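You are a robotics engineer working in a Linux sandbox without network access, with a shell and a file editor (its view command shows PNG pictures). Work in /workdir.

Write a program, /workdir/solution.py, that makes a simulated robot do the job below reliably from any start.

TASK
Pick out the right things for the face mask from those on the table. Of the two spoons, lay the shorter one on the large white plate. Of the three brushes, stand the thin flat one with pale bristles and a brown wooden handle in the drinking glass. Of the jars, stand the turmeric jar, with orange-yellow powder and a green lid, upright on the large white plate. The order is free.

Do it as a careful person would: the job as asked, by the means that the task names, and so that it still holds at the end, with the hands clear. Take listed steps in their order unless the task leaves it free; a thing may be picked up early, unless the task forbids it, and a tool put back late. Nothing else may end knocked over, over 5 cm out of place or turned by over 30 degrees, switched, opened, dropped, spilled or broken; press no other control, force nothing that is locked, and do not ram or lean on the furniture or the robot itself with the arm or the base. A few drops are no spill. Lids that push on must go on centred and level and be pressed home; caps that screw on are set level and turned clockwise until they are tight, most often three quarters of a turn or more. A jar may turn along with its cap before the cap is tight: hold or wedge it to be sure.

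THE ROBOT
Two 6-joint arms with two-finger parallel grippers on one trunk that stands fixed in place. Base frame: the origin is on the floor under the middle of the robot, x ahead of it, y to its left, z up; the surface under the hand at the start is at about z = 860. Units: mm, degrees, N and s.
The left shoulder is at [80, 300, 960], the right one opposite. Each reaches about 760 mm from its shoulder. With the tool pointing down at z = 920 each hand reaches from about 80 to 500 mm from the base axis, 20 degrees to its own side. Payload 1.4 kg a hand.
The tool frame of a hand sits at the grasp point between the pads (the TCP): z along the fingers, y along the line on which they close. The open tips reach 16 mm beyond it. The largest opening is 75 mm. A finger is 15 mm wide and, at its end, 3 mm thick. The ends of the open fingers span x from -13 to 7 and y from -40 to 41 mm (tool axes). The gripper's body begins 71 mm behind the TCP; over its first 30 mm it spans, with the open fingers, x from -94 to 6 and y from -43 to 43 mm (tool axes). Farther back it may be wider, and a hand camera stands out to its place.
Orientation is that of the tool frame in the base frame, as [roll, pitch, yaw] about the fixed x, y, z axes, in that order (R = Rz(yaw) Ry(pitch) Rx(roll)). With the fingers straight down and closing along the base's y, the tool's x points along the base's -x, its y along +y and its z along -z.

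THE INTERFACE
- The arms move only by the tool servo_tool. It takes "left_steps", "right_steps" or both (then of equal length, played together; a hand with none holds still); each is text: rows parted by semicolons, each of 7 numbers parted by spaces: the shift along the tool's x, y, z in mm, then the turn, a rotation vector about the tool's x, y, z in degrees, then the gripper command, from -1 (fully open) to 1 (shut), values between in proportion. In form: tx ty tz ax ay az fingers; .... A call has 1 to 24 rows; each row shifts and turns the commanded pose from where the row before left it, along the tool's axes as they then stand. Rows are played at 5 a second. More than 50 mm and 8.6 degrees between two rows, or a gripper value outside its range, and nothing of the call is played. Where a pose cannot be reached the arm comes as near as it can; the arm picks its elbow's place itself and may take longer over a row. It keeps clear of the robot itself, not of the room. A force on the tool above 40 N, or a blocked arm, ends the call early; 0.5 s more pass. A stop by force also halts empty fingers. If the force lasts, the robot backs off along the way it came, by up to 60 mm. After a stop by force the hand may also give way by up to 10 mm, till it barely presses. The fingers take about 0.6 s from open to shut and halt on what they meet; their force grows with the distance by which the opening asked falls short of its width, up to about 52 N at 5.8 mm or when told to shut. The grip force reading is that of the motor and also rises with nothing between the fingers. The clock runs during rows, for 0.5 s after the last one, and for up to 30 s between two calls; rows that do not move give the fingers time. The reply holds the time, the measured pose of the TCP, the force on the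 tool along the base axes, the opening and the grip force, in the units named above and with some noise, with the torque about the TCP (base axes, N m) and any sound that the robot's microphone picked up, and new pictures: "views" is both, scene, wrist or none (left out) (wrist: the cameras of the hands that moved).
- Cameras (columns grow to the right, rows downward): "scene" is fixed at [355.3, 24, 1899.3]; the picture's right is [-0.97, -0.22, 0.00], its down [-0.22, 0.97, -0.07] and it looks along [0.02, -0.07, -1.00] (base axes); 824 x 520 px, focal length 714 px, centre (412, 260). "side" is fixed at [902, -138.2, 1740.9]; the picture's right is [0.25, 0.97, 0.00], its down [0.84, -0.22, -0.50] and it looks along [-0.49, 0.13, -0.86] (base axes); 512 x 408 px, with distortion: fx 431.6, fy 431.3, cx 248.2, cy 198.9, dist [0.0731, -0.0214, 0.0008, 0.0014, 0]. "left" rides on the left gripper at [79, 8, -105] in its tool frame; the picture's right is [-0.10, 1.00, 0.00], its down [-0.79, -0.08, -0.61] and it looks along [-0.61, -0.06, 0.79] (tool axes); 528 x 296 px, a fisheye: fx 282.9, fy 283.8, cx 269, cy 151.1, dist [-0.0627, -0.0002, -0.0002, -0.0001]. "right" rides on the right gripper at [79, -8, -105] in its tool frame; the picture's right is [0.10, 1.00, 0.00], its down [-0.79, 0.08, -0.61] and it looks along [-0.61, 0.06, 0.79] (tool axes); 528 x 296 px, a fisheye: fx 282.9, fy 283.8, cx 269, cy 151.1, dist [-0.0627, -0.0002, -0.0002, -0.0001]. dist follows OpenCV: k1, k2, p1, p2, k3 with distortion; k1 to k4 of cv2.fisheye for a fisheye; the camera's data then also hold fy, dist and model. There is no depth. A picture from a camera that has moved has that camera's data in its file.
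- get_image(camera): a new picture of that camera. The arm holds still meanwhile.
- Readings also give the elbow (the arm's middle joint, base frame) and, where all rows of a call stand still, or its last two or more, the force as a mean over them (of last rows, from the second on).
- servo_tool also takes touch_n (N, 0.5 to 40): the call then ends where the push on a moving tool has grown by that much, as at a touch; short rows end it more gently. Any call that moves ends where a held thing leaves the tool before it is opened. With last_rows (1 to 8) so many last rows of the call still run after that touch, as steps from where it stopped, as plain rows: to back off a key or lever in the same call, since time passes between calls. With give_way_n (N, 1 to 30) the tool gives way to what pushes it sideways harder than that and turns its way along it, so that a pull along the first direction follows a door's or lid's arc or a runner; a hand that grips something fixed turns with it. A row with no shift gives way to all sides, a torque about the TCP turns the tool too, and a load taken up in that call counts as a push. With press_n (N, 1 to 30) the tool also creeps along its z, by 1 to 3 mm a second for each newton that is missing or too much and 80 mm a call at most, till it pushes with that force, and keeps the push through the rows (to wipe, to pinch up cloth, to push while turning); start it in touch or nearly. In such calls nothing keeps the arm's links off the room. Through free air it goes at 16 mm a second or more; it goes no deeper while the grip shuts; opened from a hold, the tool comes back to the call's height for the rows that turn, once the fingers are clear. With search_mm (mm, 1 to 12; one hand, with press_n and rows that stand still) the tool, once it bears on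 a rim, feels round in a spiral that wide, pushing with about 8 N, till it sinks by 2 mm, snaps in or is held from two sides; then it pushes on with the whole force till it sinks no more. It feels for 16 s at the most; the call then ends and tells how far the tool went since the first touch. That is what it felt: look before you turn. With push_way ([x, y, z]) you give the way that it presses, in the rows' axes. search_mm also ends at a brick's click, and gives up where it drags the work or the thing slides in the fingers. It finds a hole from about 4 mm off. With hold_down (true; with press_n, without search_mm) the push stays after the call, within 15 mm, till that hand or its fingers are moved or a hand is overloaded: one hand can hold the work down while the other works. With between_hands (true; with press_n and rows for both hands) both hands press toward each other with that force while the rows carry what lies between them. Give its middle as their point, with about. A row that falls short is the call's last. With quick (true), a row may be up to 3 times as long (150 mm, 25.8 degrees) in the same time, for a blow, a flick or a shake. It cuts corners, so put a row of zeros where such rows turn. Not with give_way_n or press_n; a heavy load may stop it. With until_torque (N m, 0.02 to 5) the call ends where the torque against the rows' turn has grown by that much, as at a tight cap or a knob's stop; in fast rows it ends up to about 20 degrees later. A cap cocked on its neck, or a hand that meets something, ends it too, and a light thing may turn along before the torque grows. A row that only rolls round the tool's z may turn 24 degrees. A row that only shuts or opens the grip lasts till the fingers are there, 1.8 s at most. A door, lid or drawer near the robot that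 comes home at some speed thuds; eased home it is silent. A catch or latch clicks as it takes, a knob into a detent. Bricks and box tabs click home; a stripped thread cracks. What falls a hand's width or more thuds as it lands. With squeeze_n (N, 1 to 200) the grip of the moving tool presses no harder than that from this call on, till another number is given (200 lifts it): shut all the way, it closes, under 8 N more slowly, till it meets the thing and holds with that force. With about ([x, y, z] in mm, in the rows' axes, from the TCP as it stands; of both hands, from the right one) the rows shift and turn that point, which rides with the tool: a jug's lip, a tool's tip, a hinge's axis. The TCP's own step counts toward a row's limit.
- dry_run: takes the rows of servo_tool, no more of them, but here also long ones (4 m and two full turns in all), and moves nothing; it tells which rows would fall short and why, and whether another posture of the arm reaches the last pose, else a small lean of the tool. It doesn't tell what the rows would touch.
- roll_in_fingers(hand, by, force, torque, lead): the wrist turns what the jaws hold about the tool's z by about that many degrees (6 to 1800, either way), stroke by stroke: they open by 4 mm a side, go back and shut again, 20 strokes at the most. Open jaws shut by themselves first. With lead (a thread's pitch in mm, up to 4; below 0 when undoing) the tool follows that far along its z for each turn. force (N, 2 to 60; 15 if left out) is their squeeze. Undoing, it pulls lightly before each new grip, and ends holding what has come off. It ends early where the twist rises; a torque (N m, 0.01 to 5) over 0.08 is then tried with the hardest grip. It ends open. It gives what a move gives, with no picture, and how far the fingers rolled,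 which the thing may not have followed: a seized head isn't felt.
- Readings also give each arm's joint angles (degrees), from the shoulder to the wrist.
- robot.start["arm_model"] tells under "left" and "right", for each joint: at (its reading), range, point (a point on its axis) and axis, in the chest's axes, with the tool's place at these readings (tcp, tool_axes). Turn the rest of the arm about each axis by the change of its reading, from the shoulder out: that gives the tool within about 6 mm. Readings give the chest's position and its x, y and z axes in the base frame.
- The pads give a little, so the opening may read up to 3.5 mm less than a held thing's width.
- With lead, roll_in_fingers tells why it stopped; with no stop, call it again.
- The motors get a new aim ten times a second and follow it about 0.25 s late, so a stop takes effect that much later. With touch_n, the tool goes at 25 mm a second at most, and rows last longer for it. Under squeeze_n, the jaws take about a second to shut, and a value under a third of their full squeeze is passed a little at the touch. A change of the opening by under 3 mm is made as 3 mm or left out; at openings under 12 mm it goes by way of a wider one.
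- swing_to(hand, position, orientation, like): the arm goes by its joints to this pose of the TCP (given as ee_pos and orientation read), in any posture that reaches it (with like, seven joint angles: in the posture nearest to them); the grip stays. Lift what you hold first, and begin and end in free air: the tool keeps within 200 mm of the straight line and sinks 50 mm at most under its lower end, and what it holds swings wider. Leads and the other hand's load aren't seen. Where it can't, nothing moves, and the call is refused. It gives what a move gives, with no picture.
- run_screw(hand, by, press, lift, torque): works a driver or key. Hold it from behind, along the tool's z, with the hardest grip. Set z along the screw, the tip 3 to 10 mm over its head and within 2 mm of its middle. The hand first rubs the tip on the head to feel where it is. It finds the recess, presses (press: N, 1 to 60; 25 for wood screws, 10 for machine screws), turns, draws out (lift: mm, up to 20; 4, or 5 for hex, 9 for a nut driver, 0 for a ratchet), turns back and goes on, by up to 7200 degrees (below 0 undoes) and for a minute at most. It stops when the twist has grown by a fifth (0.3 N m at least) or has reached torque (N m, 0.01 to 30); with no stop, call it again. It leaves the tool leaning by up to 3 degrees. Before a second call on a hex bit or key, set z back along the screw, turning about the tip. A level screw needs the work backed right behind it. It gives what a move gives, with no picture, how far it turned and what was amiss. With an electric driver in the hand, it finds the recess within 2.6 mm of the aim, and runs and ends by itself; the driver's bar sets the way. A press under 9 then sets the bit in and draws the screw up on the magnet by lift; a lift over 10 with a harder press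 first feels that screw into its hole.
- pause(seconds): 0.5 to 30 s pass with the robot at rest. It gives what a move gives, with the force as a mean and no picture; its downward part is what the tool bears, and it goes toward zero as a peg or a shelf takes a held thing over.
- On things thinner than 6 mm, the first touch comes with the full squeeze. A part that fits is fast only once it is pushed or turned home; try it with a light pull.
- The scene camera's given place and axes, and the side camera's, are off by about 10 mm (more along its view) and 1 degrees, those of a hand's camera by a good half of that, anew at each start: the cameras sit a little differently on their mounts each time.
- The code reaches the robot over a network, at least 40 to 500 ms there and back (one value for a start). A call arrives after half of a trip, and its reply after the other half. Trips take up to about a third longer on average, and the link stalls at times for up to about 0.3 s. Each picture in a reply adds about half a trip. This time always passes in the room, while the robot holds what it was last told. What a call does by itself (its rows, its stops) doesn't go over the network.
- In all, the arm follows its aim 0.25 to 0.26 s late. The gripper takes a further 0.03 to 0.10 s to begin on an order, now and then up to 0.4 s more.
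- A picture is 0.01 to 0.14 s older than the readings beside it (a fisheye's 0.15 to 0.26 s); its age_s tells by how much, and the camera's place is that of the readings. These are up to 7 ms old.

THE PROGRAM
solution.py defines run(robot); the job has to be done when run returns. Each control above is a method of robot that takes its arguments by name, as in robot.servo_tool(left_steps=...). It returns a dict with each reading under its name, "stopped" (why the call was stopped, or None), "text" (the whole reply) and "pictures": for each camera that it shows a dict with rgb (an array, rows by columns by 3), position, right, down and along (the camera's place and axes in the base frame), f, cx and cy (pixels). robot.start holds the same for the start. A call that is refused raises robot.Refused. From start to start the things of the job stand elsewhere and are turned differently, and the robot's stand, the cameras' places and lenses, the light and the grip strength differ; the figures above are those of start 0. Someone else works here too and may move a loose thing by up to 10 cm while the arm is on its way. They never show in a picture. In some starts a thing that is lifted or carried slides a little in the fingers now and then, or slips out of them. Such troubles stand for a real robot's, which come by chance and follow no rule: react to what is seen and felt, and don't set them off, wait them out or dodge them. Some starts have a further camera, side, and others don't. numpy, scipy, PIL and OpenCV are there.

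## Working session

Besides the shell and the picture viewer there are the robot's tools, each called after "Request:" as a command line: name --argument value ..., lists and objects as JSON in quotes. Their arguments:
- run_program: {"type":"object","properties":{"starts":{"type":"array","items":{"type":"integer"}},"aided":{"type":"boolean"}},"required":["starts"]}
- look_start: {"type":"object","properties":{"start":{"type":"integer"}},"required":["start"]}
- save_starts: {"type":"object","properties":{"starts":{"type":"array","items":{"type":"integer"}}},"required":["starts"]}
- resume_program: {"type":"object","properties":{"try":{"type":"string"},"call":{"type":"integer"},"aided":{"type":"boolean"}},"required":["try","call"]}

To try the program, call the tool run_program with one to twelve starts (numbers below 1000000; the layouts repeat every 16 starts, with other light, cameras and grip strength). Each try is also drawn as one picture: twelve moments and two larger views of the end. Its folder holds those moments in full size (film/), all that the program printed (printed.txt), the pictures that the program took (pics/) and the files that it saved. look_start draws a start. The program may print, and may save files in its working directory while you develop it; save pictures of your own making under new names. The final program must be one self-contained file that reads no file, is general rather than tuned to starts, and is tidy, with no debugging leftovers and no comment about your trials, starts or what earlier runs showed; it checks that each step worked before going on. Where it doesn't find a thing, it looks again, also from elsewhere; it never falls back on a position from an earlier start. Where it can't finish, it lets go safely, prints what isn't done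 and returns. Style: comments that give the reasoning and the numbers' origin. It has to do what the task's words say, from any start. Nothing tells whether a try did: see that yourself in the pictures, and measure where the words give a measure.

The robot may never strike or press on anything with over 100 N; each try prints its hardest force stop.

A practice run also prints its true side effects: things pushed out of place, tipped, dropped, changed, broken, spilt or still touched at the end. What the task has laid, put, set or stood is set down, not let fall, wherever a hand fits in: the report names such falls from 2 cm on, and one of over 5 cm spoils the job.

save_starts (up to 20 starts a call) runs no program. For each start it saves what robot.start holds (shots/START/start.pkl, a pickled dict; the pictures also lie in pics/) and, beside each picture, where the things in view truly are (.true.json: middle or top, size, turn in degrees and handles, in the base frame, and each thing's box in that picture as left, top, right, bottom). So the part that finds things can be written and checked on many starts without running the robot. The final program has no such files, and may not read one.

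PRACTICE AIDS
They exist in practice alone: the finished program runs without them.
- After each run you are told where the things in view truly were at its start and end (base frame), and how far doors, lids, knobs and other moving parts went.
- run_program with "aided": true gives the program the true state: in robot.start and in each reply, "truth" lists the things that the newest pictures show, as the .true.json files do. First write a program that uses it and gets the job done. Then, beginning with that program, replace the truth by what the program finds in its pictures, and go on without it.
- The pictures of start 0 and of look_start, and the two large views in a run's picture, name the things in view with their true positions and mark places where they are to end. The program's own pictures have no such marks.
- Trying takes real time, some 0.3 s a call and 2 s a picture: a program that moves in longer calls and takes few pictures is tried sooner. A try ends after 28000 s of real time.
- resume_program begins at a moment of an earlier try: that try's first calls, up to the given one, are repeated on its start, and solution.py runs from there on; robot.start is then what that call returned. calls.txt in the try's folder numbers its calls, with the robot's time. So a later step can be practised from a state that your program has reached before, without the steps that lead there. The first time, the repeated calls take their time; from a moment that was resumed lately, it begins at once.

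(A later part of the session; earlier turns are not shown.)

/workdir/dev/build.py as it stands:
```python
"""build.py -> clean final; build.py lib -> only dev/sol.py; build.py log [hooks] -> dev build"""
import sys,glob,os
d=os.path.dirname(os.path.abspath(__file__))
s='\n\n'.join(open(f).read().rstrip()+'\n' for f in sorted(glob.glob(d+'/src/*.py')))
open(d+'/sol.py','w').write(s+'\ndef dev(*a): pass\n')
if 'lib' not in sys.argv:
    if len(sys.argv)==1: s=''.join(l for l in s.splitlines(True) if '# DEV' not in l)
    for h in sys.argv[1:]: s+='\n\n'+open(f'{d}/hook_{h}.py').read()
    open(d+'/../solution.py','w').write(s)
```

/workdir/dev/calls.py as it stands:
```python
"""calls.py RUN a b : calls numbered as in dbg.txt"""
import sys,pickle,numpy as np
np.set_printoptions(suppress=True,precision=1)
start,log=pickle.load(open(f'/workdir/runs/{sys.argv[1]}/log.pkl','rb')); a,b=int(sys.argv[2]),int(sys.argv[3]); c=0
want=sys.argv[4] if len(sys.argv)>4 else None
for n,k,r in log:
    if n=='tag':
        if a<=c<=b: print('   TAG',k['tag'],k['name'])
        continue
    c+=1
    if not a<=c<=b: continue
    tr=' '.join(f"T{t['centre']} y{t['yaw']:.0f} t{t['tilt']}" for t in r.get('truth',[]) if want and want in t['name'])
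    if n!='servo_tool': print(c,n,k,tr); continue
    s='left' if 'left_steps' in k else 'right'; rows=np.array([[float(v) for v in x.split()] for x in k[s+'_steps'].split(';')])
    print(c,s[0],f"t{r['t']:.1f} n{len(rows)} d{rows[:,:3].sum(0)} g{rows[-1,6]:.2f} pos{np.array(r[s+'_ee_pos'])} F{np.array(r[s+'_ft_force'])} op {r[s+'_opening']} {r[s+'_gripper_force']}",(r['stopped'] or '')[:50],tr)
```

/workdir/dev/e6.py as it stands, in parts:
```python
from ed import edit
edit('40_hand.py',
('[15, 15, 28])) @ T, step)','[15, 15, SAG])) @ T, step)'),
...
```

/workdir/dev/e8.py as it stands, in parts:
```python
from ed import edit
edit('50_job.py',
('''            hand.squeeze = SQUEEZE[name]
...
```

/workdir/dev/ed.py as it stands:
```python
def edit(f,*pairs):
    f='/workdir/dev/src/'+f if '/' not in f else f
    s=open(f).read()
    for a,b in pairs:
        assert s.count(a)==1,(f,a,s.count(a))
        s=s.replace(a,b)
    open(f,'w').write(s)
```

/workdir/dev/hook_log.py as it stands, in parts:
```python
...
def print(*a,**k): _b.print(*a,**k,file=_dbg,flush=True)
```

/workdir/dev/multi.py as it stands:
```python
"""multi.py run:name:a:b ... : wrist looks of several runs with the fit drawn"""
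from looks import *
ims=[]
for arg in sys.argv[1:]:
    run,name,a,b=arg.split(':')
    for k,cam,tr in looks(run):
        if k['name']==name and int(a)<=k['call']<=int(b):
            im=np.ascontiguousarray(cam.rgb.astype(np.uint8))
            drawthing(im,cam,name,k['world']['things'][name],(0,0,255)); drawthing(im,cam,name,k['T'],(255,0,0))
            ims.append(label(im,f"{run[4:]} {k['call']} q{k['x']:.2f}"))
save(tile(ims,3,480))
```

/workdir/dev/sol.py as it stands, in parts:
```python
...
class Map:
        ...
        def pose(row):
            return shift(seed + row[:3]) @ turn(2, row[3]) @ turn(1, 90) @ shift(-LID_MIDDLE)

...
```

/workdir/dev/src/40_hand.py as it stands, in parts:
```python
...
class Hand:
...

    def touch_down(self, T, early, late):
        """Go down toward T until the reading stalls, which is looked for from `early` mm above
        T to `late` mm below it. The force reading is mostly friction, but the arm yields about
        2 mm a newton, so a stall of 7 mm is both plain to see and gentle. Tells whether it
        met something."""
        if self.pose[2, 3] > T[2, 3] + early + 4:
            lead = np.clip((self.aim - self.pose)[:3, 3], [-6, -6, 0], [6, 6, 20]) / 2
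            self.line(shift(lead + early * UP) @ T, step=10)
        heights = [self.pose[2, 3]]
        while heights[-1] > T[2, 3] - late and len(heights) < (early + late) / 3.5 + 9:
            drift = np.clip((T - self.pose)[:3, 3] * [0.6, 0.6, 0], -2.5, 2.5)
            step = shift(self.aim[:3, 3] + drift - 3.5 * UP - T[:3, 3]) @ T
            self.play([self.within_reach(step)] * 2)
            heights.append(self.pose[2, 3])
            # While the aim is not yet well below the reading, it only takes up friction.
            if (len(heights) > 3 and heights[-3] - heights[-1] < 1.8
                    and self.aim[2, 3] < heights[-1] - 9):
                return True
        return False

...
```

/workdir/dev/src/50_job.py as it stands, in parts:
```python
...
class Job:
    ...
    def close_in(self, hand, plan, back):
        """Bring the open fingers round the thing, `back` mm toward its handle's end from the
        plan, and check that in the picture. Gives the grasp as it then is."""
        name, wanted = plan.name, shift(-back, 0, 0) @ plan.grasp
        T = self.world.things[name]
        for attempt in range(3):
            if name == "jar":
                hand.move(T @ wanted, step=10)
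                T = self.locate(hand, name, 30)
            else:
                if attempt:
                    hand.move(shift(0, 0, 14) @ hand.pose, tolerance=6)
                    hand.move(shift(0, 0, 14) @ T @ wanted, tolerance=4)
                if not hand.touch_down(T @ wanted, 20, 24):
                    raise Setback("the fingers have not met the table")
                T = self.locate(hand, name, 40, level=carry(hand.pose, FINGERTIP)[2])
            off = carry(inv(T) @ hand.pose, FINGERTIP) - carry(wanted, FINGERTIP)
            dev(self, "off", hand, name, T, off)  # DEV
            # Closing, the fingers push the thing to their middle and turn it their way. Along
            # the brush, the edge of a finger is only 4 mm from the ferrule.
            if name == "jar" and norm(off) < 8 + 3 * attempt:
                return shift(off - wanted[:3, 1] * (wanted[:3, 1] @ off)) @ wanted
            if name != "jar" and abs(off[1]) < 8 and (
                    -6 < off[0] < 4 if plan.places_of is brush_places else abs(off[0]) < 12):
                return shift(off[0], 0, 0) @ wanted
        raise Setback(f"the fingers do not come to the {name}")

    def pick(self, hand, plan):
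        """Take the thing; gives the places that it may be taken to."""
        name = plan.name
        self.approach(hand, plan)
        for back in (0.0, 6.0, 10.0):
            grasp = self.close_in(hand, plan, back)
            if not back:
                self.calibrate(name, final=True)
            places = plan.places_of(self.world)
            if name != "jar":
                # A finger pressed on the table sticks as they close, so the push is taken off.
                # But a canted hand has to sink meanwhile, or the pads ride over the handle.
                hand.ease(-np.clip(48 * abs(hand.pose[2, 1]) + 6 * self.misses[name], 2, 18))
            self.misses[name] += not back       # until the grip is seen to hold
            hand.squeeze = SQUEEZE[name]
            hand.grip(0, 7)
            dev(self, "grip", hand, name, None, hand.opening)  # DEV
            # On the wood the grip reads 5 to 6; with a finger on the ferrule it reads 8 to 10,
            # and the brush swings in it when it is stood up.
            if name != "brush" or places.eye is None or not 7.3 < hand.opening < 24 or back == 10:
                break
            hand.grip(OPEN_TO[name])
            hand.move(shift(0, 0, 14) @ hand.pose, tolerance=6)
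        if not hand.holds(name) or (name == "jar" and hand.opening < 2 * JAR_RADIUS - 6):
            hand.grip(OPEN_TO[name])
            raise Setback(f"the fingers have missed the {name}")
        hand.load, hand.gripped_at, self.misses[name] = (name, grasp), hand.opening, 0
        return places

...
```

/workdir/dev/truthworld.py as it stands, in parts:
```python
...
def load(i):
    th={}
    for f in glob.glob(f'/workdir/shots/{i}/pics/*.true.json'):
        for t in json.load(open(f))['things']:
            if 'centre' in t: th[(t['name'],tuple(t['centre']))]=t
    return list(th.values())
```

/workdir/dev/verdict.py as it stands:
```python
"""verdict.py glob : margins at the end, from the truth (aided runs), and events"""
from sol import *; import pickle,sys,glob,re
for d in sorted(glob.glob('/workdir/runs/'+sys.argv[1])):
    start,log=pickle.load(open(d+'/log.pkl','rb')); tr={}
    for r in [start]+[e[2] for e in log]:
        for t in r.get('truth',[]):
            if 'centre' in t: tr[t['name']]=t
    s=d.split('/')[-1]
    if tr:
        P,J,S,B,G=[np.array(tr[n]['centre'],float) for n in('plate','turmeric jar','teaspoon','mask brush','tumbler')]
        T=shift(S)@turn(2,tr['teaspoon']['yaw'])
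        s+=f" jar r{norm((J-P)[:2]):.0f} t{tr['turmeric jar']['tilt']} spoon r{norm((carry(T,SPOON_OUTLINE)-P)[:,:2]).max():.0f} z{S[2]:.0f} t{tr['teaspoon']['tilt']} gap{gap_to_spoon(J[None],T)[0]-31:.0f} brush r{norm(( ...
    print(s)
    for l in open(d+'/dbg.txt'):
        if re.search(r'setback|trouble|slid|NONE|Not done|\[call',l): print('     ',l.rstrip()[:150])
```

```bash
cd /workdir/dev; cat > /tmp/e4.py <<'E'
import sys; sys.path.insert(0,'/workdir/dev')
from ed import edit
edit('40_hand.py',
('''            # While the aim is not yet well below the reading, it only takes up friction.
            if (len(heights) > 3 and heights[-3] - heights[-1] < 1.8
                    and self.aim[2, 3] < heights[-1] - 9):
''','''            # Until the aim is well below the reading it only takes up friction, at full stretch
            # for more than 9 mm. So a stall that comes early has to last longer.
            lag = 9 if heights[-1] < T[2, 3] + 10 else 15
            if (len(heights) > 3 and heights[-3] - heights[-1] < 1.8
                    and self.aim[2, 3] < heights[-1] - lag):
'''))
edit('50_job.py',
("np.clip(48 * abs(hand.pose[2, 1]) + 6 * self.misses[name], 2, 18)","np.clip(62 * abs(hand.pose[2, 1]) + 6 * self.misses[name], 2, 22)"))
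E
python3 /tmp/e4.py; python3 build.py log dev; grep -h " down " ../runs/02[0-3]*/dbg.txt | sed -E 's/.* down ([a-z]+) (True|False) rest \[ *[-0-9.]+ +[-0-9.]+ +([-0-9.]+) *\].*miss \[ *[-0-9.]+ +[-0-9.]+ +([-0-9.]+) *\].*/\1 \2 \3 \4/' | python3 -c "
import sys,collections,numpy as np
d=collections.defaultdict(list)
for l in sys.stdin:
    n,t,z,m=l.split(); d[n,t,float(z)>900].append(float(m))
for k,v in d.items(): print(k,len(v),np.percentile(v,[0,10,50,90,100]).round())"
```

```text
Traceback (most recent call last):
  File "<string>", line 5, in <module>
    n,t,z,m=l.split(); d[n,t,float(z)>900].append(float(m))
    ^^^^^^^
ValueError: too many values to unpack (expected 4)
```

```bash
cd /workdir/dev; cat > downs.py <<'E'
from sol import *; import pickle,sys,glob,os,collections
D=collections.defaultdict(list)
for pat in sys.argv[1:]:
  for d in sorted(glob.glob('/workdir/runs/'+pat)):
    if not os.path.exists(d+'/log.pkl'): continue
    start,log=pickle.load(open(d+'/log.pkl','rb')); tr={}
    for i,(n,k,r) in enumerate(log):
        for t in r.get('truth',[]): tr[t['name']]=t
        if n=='tag' and k['tag']=='down':
            name=k['name']; miss=(k['pose']-k['T']@k['load'][1])[2,3]; t=tr.get({'brush':'mask brush','spoon':'teaspoon','jar':'turmeric jar'}[name])
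            key=(name,'up' if k['T'][2,0]>0.6 else 'flat',k['x'])
            z=np.nan
            if t:
                tl=np.radians(t['tilt']); z=t['centre'][2]
                if name=='jar': z=z-46*np.cos(tl)-27*np.sin(tl)
            D[key].append((miss,z))
for k,v in sorted(D.items()): v=np.array(v); print(k,len(v),'miss',np.percentile(v[:,0],[0,10,50,90,100]).round(),'true z',np.nanpercentile(v[:,1],[0,10,50,90,100]).round())
E
python3 downs.py '019_*' '02*'
```

```text
('brush', 'flat', True) 28 miss [-1. -1.  2.  6. 11.] true z [864. 864. 864. 864. 865.]
('brush', 'up', False) 2 miss [-16. -15. -15. -14. -14.] true z [948. 948. 950. 952. 952.]
('brush', 'up', True) 49 miss [-14.  -9.   5.  15.  28.] true z [949. 951. 952. 952. 953.]
('jar', 'flat', True) 53 miss [-11.  -5.   2.   8.  13.] true z [860. 866. 866. 867. 867.]
('spoon', 'flat', True) 53 miss [-9. -5.  3.  9. 18.] true z [867. 874. 875. 878. 886.]
```

```bash
cd /workdir/dev; cat > /tmp/e5.py <<'E'
import sys; sys.path.insert(0,'/workdir/dev')
from ed import edit
edit('40_hand.py',
('''    def touch_down(self, T, early, late):''','''    def touch_down(self, T, early, late, likely=np.inf):'''),
('''            # for more than 9 mm. So a stall that comes early has to last longer.
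            lag = 9 if heights[-1] < T[2, 3] + 10 else 15
''','''            # for more than 9 mm. So a stall that is higher than `likely` has to last longer.
            lag = 9 if heights[-1] < T[2, 3] + likely else 15
'''))
edit('50_job.py',
("hand.touch_down(T @ wanted, 20, 24)","hand.touch_down(T @ wanted, 20, 24, likely=10)"))
E
python3 /tmp/e5.py; python3 build.py log dev
```

```text
(no output)
```

Request:
run_program --starts '[70,72,73,74,75,76,77,78,79,80,81,119]' --aided true

```text
start 70: the simulator could not run this start; take another

start 72: the program ran to its end; ended at 252 s after 183 calls; force stops 0; side effects: none; picture: runs/024_start72/film.png
truly, at the start (base frame, mm): mask brush middle [511.0, -111.0, 864.0], turned 79.0 degrees; tumbler middle [684.0, -123.0, 906.0], turned 75.0 degrees; turmeric jar middle [482.0, 54.0, 906.0], turned 152.0 degrees; plate middle [676.0, 151.0, 871.0], turned -9.0 degrees; teaspoon middle [455.0, 251.0, 867.0], turned 93.0 degrees; makeup brush middle [620.0, -250.0, 876.0], turned 0.0 degrees; lid middle [482.0, 54.0, 949.0], turned 152.0 degrees; small glass bowl middle [740.0, 400.0, 884.0], turned -90.0 degrees; kitchen scale tare button middle [690.0, -509.0, 879.0], slid to -0.0 (shut 0.0, open 2.0); kitchen scale middle [780.0, -460.0, 869.0], turned -94.0 degrees
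truly, at the end (base frame, mm): mask brush middle [704.0, -128.0, 938.0], turned -16.0 degrees; tumbler middle [684.0, -123.0, 906.0], turned 75.0 degrees; turmeric jar middle [647.0, 153.0, 912.0], turned 172.0 degrees; plate middle [676.0, 151.0, 871.0], turned -9.0 degrees; teaspoon middle [712.0, 142.0, 873.0], turned -96.0 degrees
truly, parts that move: kitchen scale tare button slides from 0 (shut) to 2 (open) mm: -0 at the start, -0 to -0 on the way, -0 at the end

start 73: the program ran to its end; ended at 356 s after 189 calls; force stops 0; side effects: none; picture: runs/024_start73/film.png
truly, at the start (base frame, mm): mask brush middle [449.0, -232.0, 864.0], turned -83.0 degrees; tumbler middle [669.0, -104.0, 906.0], turned -34.0 degrees; turmeric jar middle [514.0, -84.0, 906.0], turned 157.0 degrees; plate middle [720.0, 99.0, 871.0], turned -13.0 degrees; teaspoon middle [462.0, 135.0, 867.0], turned -61.0 degrees; makeup brush middle [620.0, -300.0, 876.0], turned 0.0 degrees; lid middle [514.0, -84.0, 949.0], turned 157.0 degrees; small glass bowl middle [740.0, 350.0, 884.0], turned -90.0 degrees; kitchen scale tare button middle [690.0, -559.0, 879.0], slid to -0.0 (shut 0.0, open 2.0); green clay jar middle [800.0, -150.0, 906.0], turned -90.0 degrees; lid middle [800.0, -150.0, 949.0], turned -90.0 degrees; kitchen scale middle [780.0, -510.0, 869.0], turned -94.0 degrees; tea strainer middle [730.0, 550.0, 884.0], turned 75.0 degrees
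truly, at the end (base frame, mm): mask brush middle [689.0, -98.0, 938.0], turned 31.0 degrees; tumbler middle [669.0, -104.0, 906.0], turned -33.0 degrees; turmeric jar middle [677.0, 136.0, 912.0], turned 176.0 degrees; plate middle [720.0, 99.0, 871.0], turned -13.0 degrees; teaspoon middle [735.0, 94.0, 873.0], turned 38.0 degrees
truly, parts that move: kitchen scale tare button slides from 0 (shut) to 2 (open) mm: -0 at the start, -0 to -0 on the way, -0 at the end

start 74: the program ran to its end; ended at 186 s after 133 calls; force stops 0; side effects: none; picture: runs/024_start74/film.png
truly, at the start (base frame, mm): mask brush middle [459.0, -315.0, 864.0], turned 49.0 degrees; tumbler middle [588.0, -220.0, 906.0], turned 114.0 degrees; turmeric jar middle [440.0, -102.0, 906.0], turned 87.0 degrees; plate middle [651.0, -4.0, 871.0], turned 8.0 degrees; teaspoon middle [432.0, 97.0, 867.0], turned 121.0 degrees; small glass bowl middle [740.0, 200.0, 884.0], turned -90.0 degrees; tea strainer middle [730.0, 400.0, 884.0], turned 75.0 degrees; makeup brush middle [620.0, -450.0, 876.0], turned 0.0 degrees; lid middle [440.0, -102.0, 949.0], turned 87.0 degrees; kitchen scale tare button middle [690.0, -709.0, 879.0], slid to -0.0 (shut 0.0, open 2.0); sponge middle [730.0, 570.0, 876.0]
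truly, at the end (base frame, mm): mask brush middle [594.0, -240.0, 937.0], turned -58.0 degrees; tumbler middle [583.0, -222.0, 906.0], turned 119.0 degrees; turmeric jar middle [603.0, -8.0, 912.0], turned 53.0 degrees; plate middle [651.0, -4.0, 871.0], turned 8.0 degrees; teaspoon middle [686.0, -4.0, 873.0], turned 92.0 degrees; makeup brush middle [620.0, -450.0, 876.0], turned 0.0 degrees
truly, parts that move: kitchen scale tare button slides from 0 (shut) to 2 (open) mm: -0 at the start, -0 to -0 on the way, -0 at the end

start 75: the program ran to its end; ended at 237 s after 141 calls; force stops 0; side effects: none; picture: runs/024_start75/film.png
truly, at the start (base frame, mm): mask brush middle [393.0, -193.0, 864.0], turned 50.0 degrees; tumbler middle [581.0, -8.0, 906.0], turned -122.0 degrees; turmeric jar middle [462.0, -41.0, 906.0], turned -60.0 degrees; plate middle [651.0, 207.0, 871.0], turned 98.0 degrees; teaspoon middle [372.0, 249.0, 867.0], turned 66.0 degrees; makeup brush middle [570.0, -200.0, 876.0], turned 0.0 degrees; lid middle [462.0, -41.0, 949.0], turned -60.0 degrees; kitchen scale tare button middle [640.0, -459.0, 879.0], slid to -0.0 (shut 0.0, open 2.0); small glass bowl middle [690.0, 450.0, 884.0], turned -90.0 degrees; kitchen scale middle [730.0, -410.0, 869.0], turned -94.0 degrees; spoon middle [790.0, 170.0, 869.0], turned -90.0 degrees; makeup brush middle [790.0, -230.0, 876.0], turned 0.0 degrees; green clay jar middle [750.0, -50.0, 906.0], turned -90.0 degrees; lid middle [750.0, -50.0, 949.0], turned -90.0 degrees
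truly, at the end (base frame, mm): mask brush middle [593.0, 9.0, 937.0], turned 61.0 degrees; tumbler middle [581.0, -8.0, 906.0], turned -122.0 degrees; turmeric jar middle [638.0, 204.0, 912.0], turned -28.0 degrees; plate middle [651.0, 207.0, 871.0], turned 98.0 degrees; teaspoon middle [709.0, 201.0, 873.0], turned -93.0 degrees; kitchen scale tare button middle [640.0, -459.0, 879.0], slid to -0.0 (shut 0.0, open 2.0)
truly, parts that move: kitchen scale tare button slides from 0 (shut) to 2 (open) mm: -0 at the start, -0 to -0 on the way, -0 at the end

start 76: the program ran to its end; ended at 178 s after 124 calls; force stops 0; side effects: none; picture: runs/024_start76/film.png
truly, at the start (base frame, mm): mask brush middle [417.0, -284.0, 864.0], turned 4.0 degrees; tumbler middle [471.0, -168.0, 906.0], turned 36.0 degrees; turmeric jar middle [416.0, -32.0, 906.0], turned -153.0 degrees; plate middle [632.0, 53.0, 871.0], turned -165.0 degrees; teaspoon middle [355.0, 235.0, 867.0], turned 115.0 degrees; small glass bowl middle [640.0, 300.0, 884.0], turned -90.0 degrees; kitchen scale tare button middle [590.0, -609.0, 879.0], slid to -0.0 (shut 0.0, open 2.0); makeup brush middle [520.0, -350.0, 876.0], turned 0.0 degrees; tea strainer middle [630.0, 500.0, 884.0], turned 75.0 degrees; lid middle [416.0, -32.0, 949.0], turned -153.0 degrees; kitchen scale middle [680.0, -560.0, 869.0], turned -94.0 degrees; large glass bowl middle [800.0, 335.0, 895.0], turned -90.0 degrees; sponge middle [630.0, 670.0, 876.0]
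truly, at the end (base frame, mm): mask brush middle [491.0, -164.0, 937.0], turned 8.0 degrees; tumbler middle [471.0, -168.0, 906.0], turned 36.0 degrees; turmeric jar middle [600.0, 66.0, 912.0], turned -143.0 degrees; plate middle [632.0, 53.0, 871.0], turned -165.0 degrees; teaspoon middle [670.0, 36.0, 873.0], turned 60.0 degrees; makeup brush middle [520.0, -350.0, 876.0], turned 0.0 degrees; kitchen scale tare button middle [590.0, -609.0, 879.0], slid to -0.0 (shut 0.0, open 2.0); tea strainer middle [630.0, 500.0, 884.0], turned 75.0 degrees; sponge middle [630.0, 670.0, 876.0]; kitchen scale middle [680.0, -560.0, 869.0], turned -94.0 degrees
truly, parts that move: kitchen scale tare button slides from 0 (shut) to 2 (open) mm: -0 at the start, -0 to -0 on the way, -0 at the end

start 77: the program ran to its end; ended at 260 s after 156 calls; force stops 0; side effects: none; picture: runs/024_start77/film.png
truly, at the start (base frame, mm): mask brush middle [419.0, -196.0, 864.0], turned -156.0 degrees; tumbler middle [632.0, -211.0, 906.0], turned 83.0 degrees; turmeric jar middle [463.0, 34.0, 906.0], turned -82.0 degrees; plate middle [681.0, 105.0, 871.0], turned 6.0 degrees; teaspoon middle [483.0, 163.0, 867.0], turned -88.0 degrees; makeup brush middle [570.0, -300.0, 876.0], turned 0.0 degrees; lid middle [463.0, 34.0, 949.0], turned -82.0 degrees; small glass bowl middle [690.0, 350.0, 884.0], turned -90.0 degrees; kitchen scale tare button middle [640.0, -559.0, 879.0], slid to -0.0 (shut 0.0, open 2.0); green clay jar middle [750.0, -150.0, 906.0], turned -90.0 degrees; lid middle [750.0, -150.0, 949.0], turned -90.0 degrees; kitchen scale middle [730.0, -510.0, 869.0], turned -94.0 degrees; tea strainer middle [680.0, 550.0, 884.0],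 turned 75.0 degrees; makeup brush middle [790.0, -330.0, 876.0], turned 0.0 degrees
truly, at the end (base frame, mm): mask brush middle [649.0, -200.0, 937.0], turned 32.0 degrees; tumbler middle [632.0, -211.0, 906.0], turned 83.0 degrees; turmeric jar middle [650.0, 125.0, 912.0], turned -72.0 degrees; plate middle [681.0, 105.0, 871.0], turned 5.0 degrees; teaspoon middle [705.0, 89.0, 873.0], turned 46.0 degrees; kitchen scale tare button middle [640.0, -559.0, 879.0], slid to -0.0 (shut 0.0, open 2.0); makeup brush middle [570.0, -300.0, 876.0], turned 0.0 degrees
truly, parts that move: kitchen scale tare button slides from 0 (shut) to 2 (open) mm: -0 at the start, -0 to -0 on the way, -0 at the end

start 78: the program ran to its end; ended at 202 s after 127 calls; force stops 0; side effects: none; picture: runs/024_start78/film.png
truly, at the start (base frame, mm): mask brush middle [406.0, -195.0, 864.0], turned 58.0 degrees; tumbler middle [643.0, -137.0, 906.0], turned -148.0 degrees; turmeric jar middle [507.0, -98.0, 906.0], turned -5.0 degrees; plate middle [655.0, 141.0, 871.0], turned 5.0 degrees; teaspoon middle [454.0, 136.0, 867.0], turned -117.0 degrees; makeup brush middle [570.0, -300.0, 876.0], turned 0.0 degrees; lid middle [507.0, -98.0, 949.0], turned -5.0 degrees; small glass bowl middle [690.0, 350.0, 884.0], turned -90.0 degrees; kitchen scale tare button middle [640.0, -559.0, 879.0], slid to -0.0 (shut 0.0, open 2.0); green clay jar middle [750.0, -150.0, 906.0], turned -90.0 degrees; lid middle [750.0, -150.0, 949.0], turned -90.0 degrees; kitchen scale middle [730.0, -510.0, 869.0], turned -94.0 degrees; tea strainer middle [680.0, 550.0, 884.0], turned 75.0 degrees; makeup brush middle [790.0, -330.0, 876.0], turned 0.0 degrees
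truly, at the end (base frame, mm): mask brush middle [663.0, -134.0, 938.0], turned 21.0 degrees; tumbler middle [643.0, -137.0, 906.0], turned -148.0 degrees; turmeric jar middle [634.0, 170.0, 912.0], turned 5.0 degrees; plate middle [655.0, 141.0, 871.0], turned 5.0 degrees; teaspoon middle [666.0, 109.0, 873.0], turned -144.0 degrees; makeup brush middle [570.0, -300.0, 876.0], turned 0.0 degrees
truly, parts that move: kitchen scale tare button slides from 0 (shut) to 2 (open) mm: -0 at the start, -0 to -0 on the way, -0 at the end

start 79: the program ran to its end; ended at 263 s after 168 calls; force stops 0; side effects: none; picture: runs/024_start79/film.png
truly, at the start (base frame, mm): mask brush middle [508.0, -208.0, 864.0], turned 175.0 degrees; tumbler middle [689.0, -102.0, 906.0], turned 147.0 degrees; turmeric jar middle [432.0, 11.0, 906.0], turned -120.0 degrees; plate middle [709.0, 130.0, 871.0], turned 40.0 degrees; teaspoon middle [479.0, 308.0, 867.0], turned 82.0 degrees; makeup brush middle [620.0, -300.0, 876.0], turned 0.0 degrees; lid middle [432.0, 11.0, 949.0], turned -120.0 degrees; small glass bowl middle [740.0, 350.0, 884.0], turned -90.0 degrees; kitchen scale tare button middle [690.0, -559.0, 879.0], slid to -0.0 (shut 0.0, open 2.0); green clay jar middle [800.0, -150.0, 906.0], turned -90.0 degrees; kitchen scale middle [780.0, -510.0, 869.0], turned -94.0 degrees; tea strainer middle [730.0, 550.0, 884.0], turned 75.0 degrees; lid middle [800.0, -150.0, 949.0], turned -90.0 degrees
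truly, at the end (base frame, mm): mask brush middle [672.0, -113.0, 938.0], turned -146.0 degrees; tumbler middle [689.0, -102.0, 906.0], turned 147.0 degrees; turmeric jar middle [675.0, 153.0, 912.0], turned -126.0 degrees; plate middle [709.0, 130.0, 871.0], turned 40.0 degrees; teaspoon middle [723.0, 113.0, 873.0], turned 49.0 degrees
truly, parts that move: kitchen scale tare button slides from 0 (shut) to 2 (open) mm: -0 at the start, -0 to -0 on the way, -0 at the end

start 80: the program ran to its end; ended at 181 s after 132 calls; force stops 0; side effects: none; picture: runs/024_start80/film.png
truly, at the start (base frame, mm): mask brush middle [340.0, -202.0, 864.0], turned -86.0 degrees; tumbler middle [549.0, -157.0, 906.0], turned 27.0 degrees; turmeric jar middle [421.0, -173.0, 906.0], turned 81.0 degrees; plate middle [611.0, 80.0, 871.0], turned -56.0 degrees; teaspoon middle [353.0, 154.0, 867.0], turned 149.0 degrees; lid middle [421.0, -173.0, 949.0], turned 81.0 degrees; makeup brush middle [520.0, -350.0, 876.0], turned 0.0 degrees; small glass bowl middle [640.0, 300.0, 884.0], turned -90.0 degrees; green clay jar middle [700.0, -200.0, 906.0], turned -90.0 degrees; lid middle [700.0, -200.0, 949.0], turned -90.0 degrees; tea strainer middle [630.0, 500.0, 884.0], turned 75.0 degrees; kitchen scale tare button middle [590.0, -609.0, 879.0], slid to -0.0 (shut 0.0, open 2.0); makeup brush middle [740.0, -380.0, 876.0], turned 0.0 degrees; kitchen scale middle [680.0, -560.0, 869.0], turned -94.0 degrees; large glass bowl middle [800.0, 335.0, 895.0], turned -90.0 degrees; sponge middle [630.0, 670.0, 876.0]
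truly, at the end (base frame, mm): mask brush middle [562.0, -141.0, 937.0], turned 52.0 degrees; tumbler middle [549.0, -157.0, 906.0], turned 27.0 degrees; turmeric jar middle [572.0, 88.0, 912.0], turned 122.0 degrees; plate middle [611.0, 80.0, 871.0], turned -56.0 degrees; teaspoon middle [641.0, 83.0, 873.0], turned -97.0 degrees; makeup brush middle [520.0, -350.0, 876.0], turned 0.0 degrees; kitchen scale tare button middle [590.0, -609.0, 879.0], slid to -0.0 (shut 0.0, open 2.0); tea strainer middle [630.0, 500.0, 884.0], turned 75.0 degrees; sponge middle [630.0, 670.0, 876.0]
truly, parts that move: kitchen scale tare button slides from 0 (shut) to 2 (open) mm: -0 at the start, -0 to -0 on the way, -0 at the end

start 81: the program ran to its end; ended at 302 s after 196 calls; force stops 0; side effects: none; picture: runs/024_start81/film.png
truly, at the start (base frame, mm): mask brush middle [491.0, -67.0, 864.0], turned 178.0 degrees; tumbler middle [581.0, 17.0, 906.0], turned 58.0 degrees; turmeric jar middle [450.0, 63.0, 906.0], turned -117.0 degrees; plate middle [743.0, 246.0, 871.0], turned -103.0 degrees; teaspoon middle [441.0, 211.0, 867.0], turned -40.0 degrees; lid middle [450.0, 63.0, 949.0], turned -117.0 degrees; makeup brush middle [620.0, -200.0, 876.0], turned 0.0 degrees; kitchen scale tare button middle [690.0, -459.0, 879.0], slid to -0.0 (shut 0.0, open 2.0); small glass bowl middle [740.0, 450.0, 884.0], turned -90.0 degrees; kitchen scale middle [780.0, -410.0, 869.0], turned -94.0 degrees
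truly, at the end (base frame, mm): mask brush middle [600.0, 23.0, 938.0], turned 16.0 degrees; tumbler middle [581.0, 17.0, 906.0], turned 58.0 degrees; turmeric jar middle [706.0, 246.0, 912.0], turned -58.0 degrees; plate middle [743.0, 246.0, 871.0], turned -103.0 degrees; teaspoon middle [761.0, 213.0, 873.0], turned 48.0 degrees
truly, parts that move: kitchen scale tare button slides from 0 (shut) to 2 (open) mm: -0 at the start, -0 to -0 on the way, -0 at the end

start 119: the program ran to its end; ended at 292 s after 162 calls; force stops 0; side effects: none; picture: runs/024_start119/film.png
truly, at the start (base frame, mm): mask brush middle [612.0, -102.0, 864.0], turned -32.0 degrees; tumbler middle [590.0, 10.0, 906.0], turned -90.0 degrees; turmeric jar middle [444.0, 89.0, 906.0], turned 92.0 degrees; plate middle [667.0, 189.0, 871.0], turned -175.0 degrees; teaspoon middle [416.0, 329.0, 867.0], turned -63.0 degrees; makeup brush middle [570.0, -200.0, 876.0], turned 0.0 degrees; lid middle [444.0, 89.0, 949.0], turned 92.0 degrees; kitchen scale tare button middle [640.0, -459.0, 879.0], slid to -0.0 (shut 0.0, open 2.0); kitchen scale middle [730.0, -410.0, 869.0], turned -94.0 degrees; small glass bowl middle [690.0, 450.0, 884.0], turned -90.0 degrees; makeup brush middle [790.0, -230.0, 876.0], turned 0.0 degrees; green clay jar middle [750.0, -50.0, 906.0], turned -90.0 degrees; lid middle [750.0, -50.0, 949.0], turned -90.0 degrees
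truly, at the end (base frame, mm): mask brush middle [611.0, 13.0, 938.0], turned 20.0 degrees; tumbler middle [590.0, 10.0, 906.0], turned -90.0 degrees; turmeric jar middle [642.0, 186.0, 912.0], turned 131.0 degrees; plate middle [667.0, 189.0, 871.0], turned -175.0 degrees; teaspoon middle [716.0, 181.0, 873.0], turned -95.0 degrees; kitchen scale tare button middle [640.0, -459.0, 879.0], slid to -0.0 (shut 0.0, open 2.0)
truly, parts that move: kitchen scale tare button slides from 0 (shut) to 2 (open) mm: -0 at the start, -0 to -0 on the way, -0 at the end
```

```bash
cd /workdir/dev; ls ../runs/024_start70 2>&1 | head; python3 verdict.py '024_start[17][1-9]*' | cut -c1-140; python3 verdict.py '024_start8*' | cut -c1-140; sed -n '/plan brush/,$p' ../runs/024_start74/dbg.txt | grep -E "goal|tip|down" | cut -c1-170
```

```text
ls: cannot access '../runs/024_start70': No such file or directory
024_start119 jar r25 t0 spoon r87 z873 t13 gap37 brush r21 z938
024_start72 jar r29 t0 spoon r82 z873 t13 gap30 brush r21 z938
024_start73 jar r57 t0 spoon r78 z873 t13 gap33 brush r21 z938
       27 t53 setback spoon the fingers have missed the spoon at [458.5 127.8 872.3] op 38.1
       49 t96 setback spoon the spoon may have been moved at [478.6  98.3 871.1] op 37.5
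024_start74 jar r48 t0 spoon r79 z873 t5 gap46 brush r21 z937
024_start75 jar r13 t0 spoon r92 z873 t13 gap34 brush r21 z937
024_start76 jar r35 t0 spoon r83 z873 t18 gap40 brush r20 z937
024_start77 jar r37 t0 spoon r78 z873 t18 gap29 brush r20 z937
024_start78 jar r36 t0 spoon r84 z873 t18 gap32 brush r20 z938
        9 t19 setback spoon the spoon is not where it was at [437.4 129.1 915.8] op 38.1
024_start79 jar r41 t0 spoon r77 z873 t18 gap26 brush r20 z938
024_start80 jar r40 t0 spoon r82 z873 t13 gap31 brush r21 z937
024_start81 jar r37 t0 spoon r90 z873 t18 gap27 brush r20 z938
       19 t30 setback spoon the spoon may have been moved at [441.  211.5 878.4] op 38.0
      112 t176 setback brush the brush is not where it was at [469.1 -59.4 914.7] op 32.2
109 t157 goal glass q0.74 [ 587.1 -221.7  860. ] y0 d[0.2 0.  0. ] TRUE [ 588. -220.  906.] y114 t0
109 t157 tip brush q-0.50 [  5.5 -20.5   0. ] TRUE [ 603. -244. 1067.] y-56 t65
125 t174 down brush True rest [ 599.5 -234.2  945.1] y-45 miss [  1.7   0.2 -12.2] op 5.9 TRUE [ 594. -231.  950.] y-61 t66
126 t174 goal glass q0.75 [ 586.6 -222.2  860. ] y0 d[-0.3 -0.5  0. ] TRUE [ 588. -220.  906.] y114 t0
```

```bash
cd /workdir/dev; grep " tip " ../runs/019_*/dbg.txt ../runs/02*/dbg.txt | awk '{print $1,$(NF>0?6:0)}' >/dev/null; grep " tip " ../runs/019_*/dbg.txt ../runs/02*/dbg.txt | sed -E 's/.*runs\/([^/]*)\/.* q(-?[0-9.]+) (\[[^]]*\]).*/\2 \1 \3/' | sort -n | head -12; grep -c " tip " ../runs/019_*/dbg.txt ../runs/02*/dbg.txt | wc -l; grep -v note ../runs/024_start73/dbg.txt | head -22 | cut -c1-140; python3 calls.py 024_start73 22 27 teaspoon | cut -c1-160
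```

```text
-0.50 024_start74 [  5.5 -20.5   0. ]
-0.10 021_start1 [27.  15.5  0. ]
0.28 022_start54 [  6.  -13.5   0. ]
0.38 022_start54 [  5. -13.   0.]
0.50 019_start39 [-7.5 -1.   0. ]
0.55 022_start63 [ 0.5 -7.   0. ]
0.64 021_start2 [22.  4.  0.]
0.64 021_start9 [2.  0.5 0. ]
0.68 021_start2 [14.5  5.5  0. ]
0.75 022_start64 [-4.5  6.5  0. ]
0.75 024_start119 [ 0.  -5.5  0. ]
0.78 019_start32 [-4.5  1.5  0. ]
63
  5 t11 survey p[722.  89.] g[ 672. -108.] j[522. -92.] s[468. 127.] b[ 455. -236.]
  5 t11 plan spoon left cost 0.66 lean 35 direct
  7 t19 locate spoon q0.94 [457.3 145.  860. ] y-58 d[-10.5  17.7   0. ] TRUE [462. 135. 867.] y-61 t0
  9 t23 locate spoon q0.63 [465.8 117.3 860. ] y-59 d[  7.6 -26.6   0. ] TRUE [486.  76. 867.] y-61 t0
 11 t25 locate spoon q0.66 [464.8 114.5 860. ] y-59 d[  9.1 -19.6   0. ] TRUE [486.  76. 867.] y-61 t0
 24 t44 locate spoon q0.41 [476.  105.1 857.2] y-57 d[ 19.2 -22.5  -2.8] TRUE [486.  76. 867.] y-61 t0
 24 t44 off spoon [-2.5 -5.1  0. ]
 24 t44 offset spoon [-5.  0. -0.]
 26 t51 grip spoon 0.0 F9.5 offset [-4.7  0.2]
 27 t53 setback spoon the fingers have missed the spoon at [458.5 127.8 872.3] op 38.1
 31 t63 survey p[718.  90.] g[ 667. -108.] j[516. -91.] s[491.  69.] b[ 451. -236.]
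 31 t63 plan spoon left cost 0.61 lean 35 direct
 33 t71 locate spoon q0.92 [485.6  93.6 860. ] y-60 d[-5.1 24.6  0. ] TRUE [489.  77. 867.] y-63 t13
 36 t77 locate spoon q0.72 [474.7 105.3 860. ] y-60 d[-11.8  12.3   0. ] TRUE [489.  77. 867.] y-63 t13
 49 t96 locate spoon q0.47 [470.8 115.2 857.5] y-60 d[-8.8 18.3 -2.5] TRUE [489.  77. 867.] y-63 t13
 49 t96 off spoon [ 4.8 -0.8  0. ]
 49 t96 offset spoon [-17.  32.  -0.]
 49 t96 setback spoon the spoon may have been moved at [478.6  98.3 871.1] op 37.5
 53 t107 survey p[718.  90.] g[ 667. -108.] j[516. -91.] s[491.  69.] b[ 451. -236.]
 53 t107 plan spoon left cost 0.61 lean 35 direct
 55 t115 locate spoon q0.88 [479.9  93.3 860. ] y-60 d[-10.8  24.3   0. ] TRUE [489.  77. 867.] y-63 t13
 58 t121 locate spoon q0.64 [475.2 102.7 860. ] y-61 d[-6.9 12.5  0. ] TRUE [489.  77. 867.] y-63 t13
22 l t42.5 n2 d[ 2.5 -0.1  2.5] g-0.01 pos[456.6 128.4 871. ] F[2.6 0.1 5.8] op 38.1 0.2  T[486.0, 76.0, 867.0] y-61 t0
23 l t43.9 n2 d[ 2.5 -0.1  2.5] g-0.01 pos[456.6 128.6 870.8] F[2.4 0.6 6.4] op 38.1 0.4  T[486.0, 76.0, 867.0] y-61 t0
24 get_image {'camera': 'left'} T[486.0, 76.0, 867.0] y-61 t0
   TAG locate spoon
   TAG off spoon
   TAG offset spoon
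25 l t46.8 n3 d[-8.4  1.9 -8. ] g-0.01 pos[456.7 128.7 871.2] F[1.1 0.7 2.7] op 38.1 0.3  T[486.0, 76.0, 867.0] y-61 t0
26 l t51.2 n7 d[0. 0. 0.] g1.00 pos[458.5 127.7 872.4] F[-0.8  0.4  0.6] op 0.0 9.5  T[487.0, 76.0, 867.0] y-63 t0
   TAG grip spoon
27 l t53.2 n4 d[0. 0. 0.] g-0.01 pos[458.5 127.8 872.3] F[ 1.5  0.3 -0.3] op 38.1 0.2  T[489.0, 77.0, 867.0] y-63 t13
   TAG setback spoon
```

```bash
cd /workdir/dev; grep -v note ../runs/024_start73/dbg.txt | sed -n '23,30p' | cut -c1-150; python3 multi.py 024_start73:spoon:0:75
```

```text
 71 t140 locate spoon q0.53 [470.9 114.3 857.6] y-60 d[-8.8 18.8 -2.4] TRUE [489.  77. 867.] y-63 t13
 71 t140 off spoon [ 6.  -0.7 -0. ]
 71 t140 offset spoon [-17.  31.  -0.]
 73 t147 grip spoon 6.0 F12.6 offset [-11.   15.6]
 78 t158 goal plate q0.56 [710.8 105.9 860. ] y0 d[-0.4  0.5  0. ] TRUE [720.  99. 871.] y-13 t0
 90 t176 down spoon True rest [720.9  88.1 872.6] y48 miss [ 1.5 -0.2 -8.4] op 5.7 TRUE [728. 101. 876.] y39 t70
 91 t176 goal plate q0.60 [713.3 105.4 860. ] y0 d[ 2.1 -0.   0. ] TRUE [720.  99. 871.] y-13 t0
 97 t191 survey p[711. 105.] g[661. -93.] j[511. -77.] sD[729. 101.] b[ 444. -221.]
```

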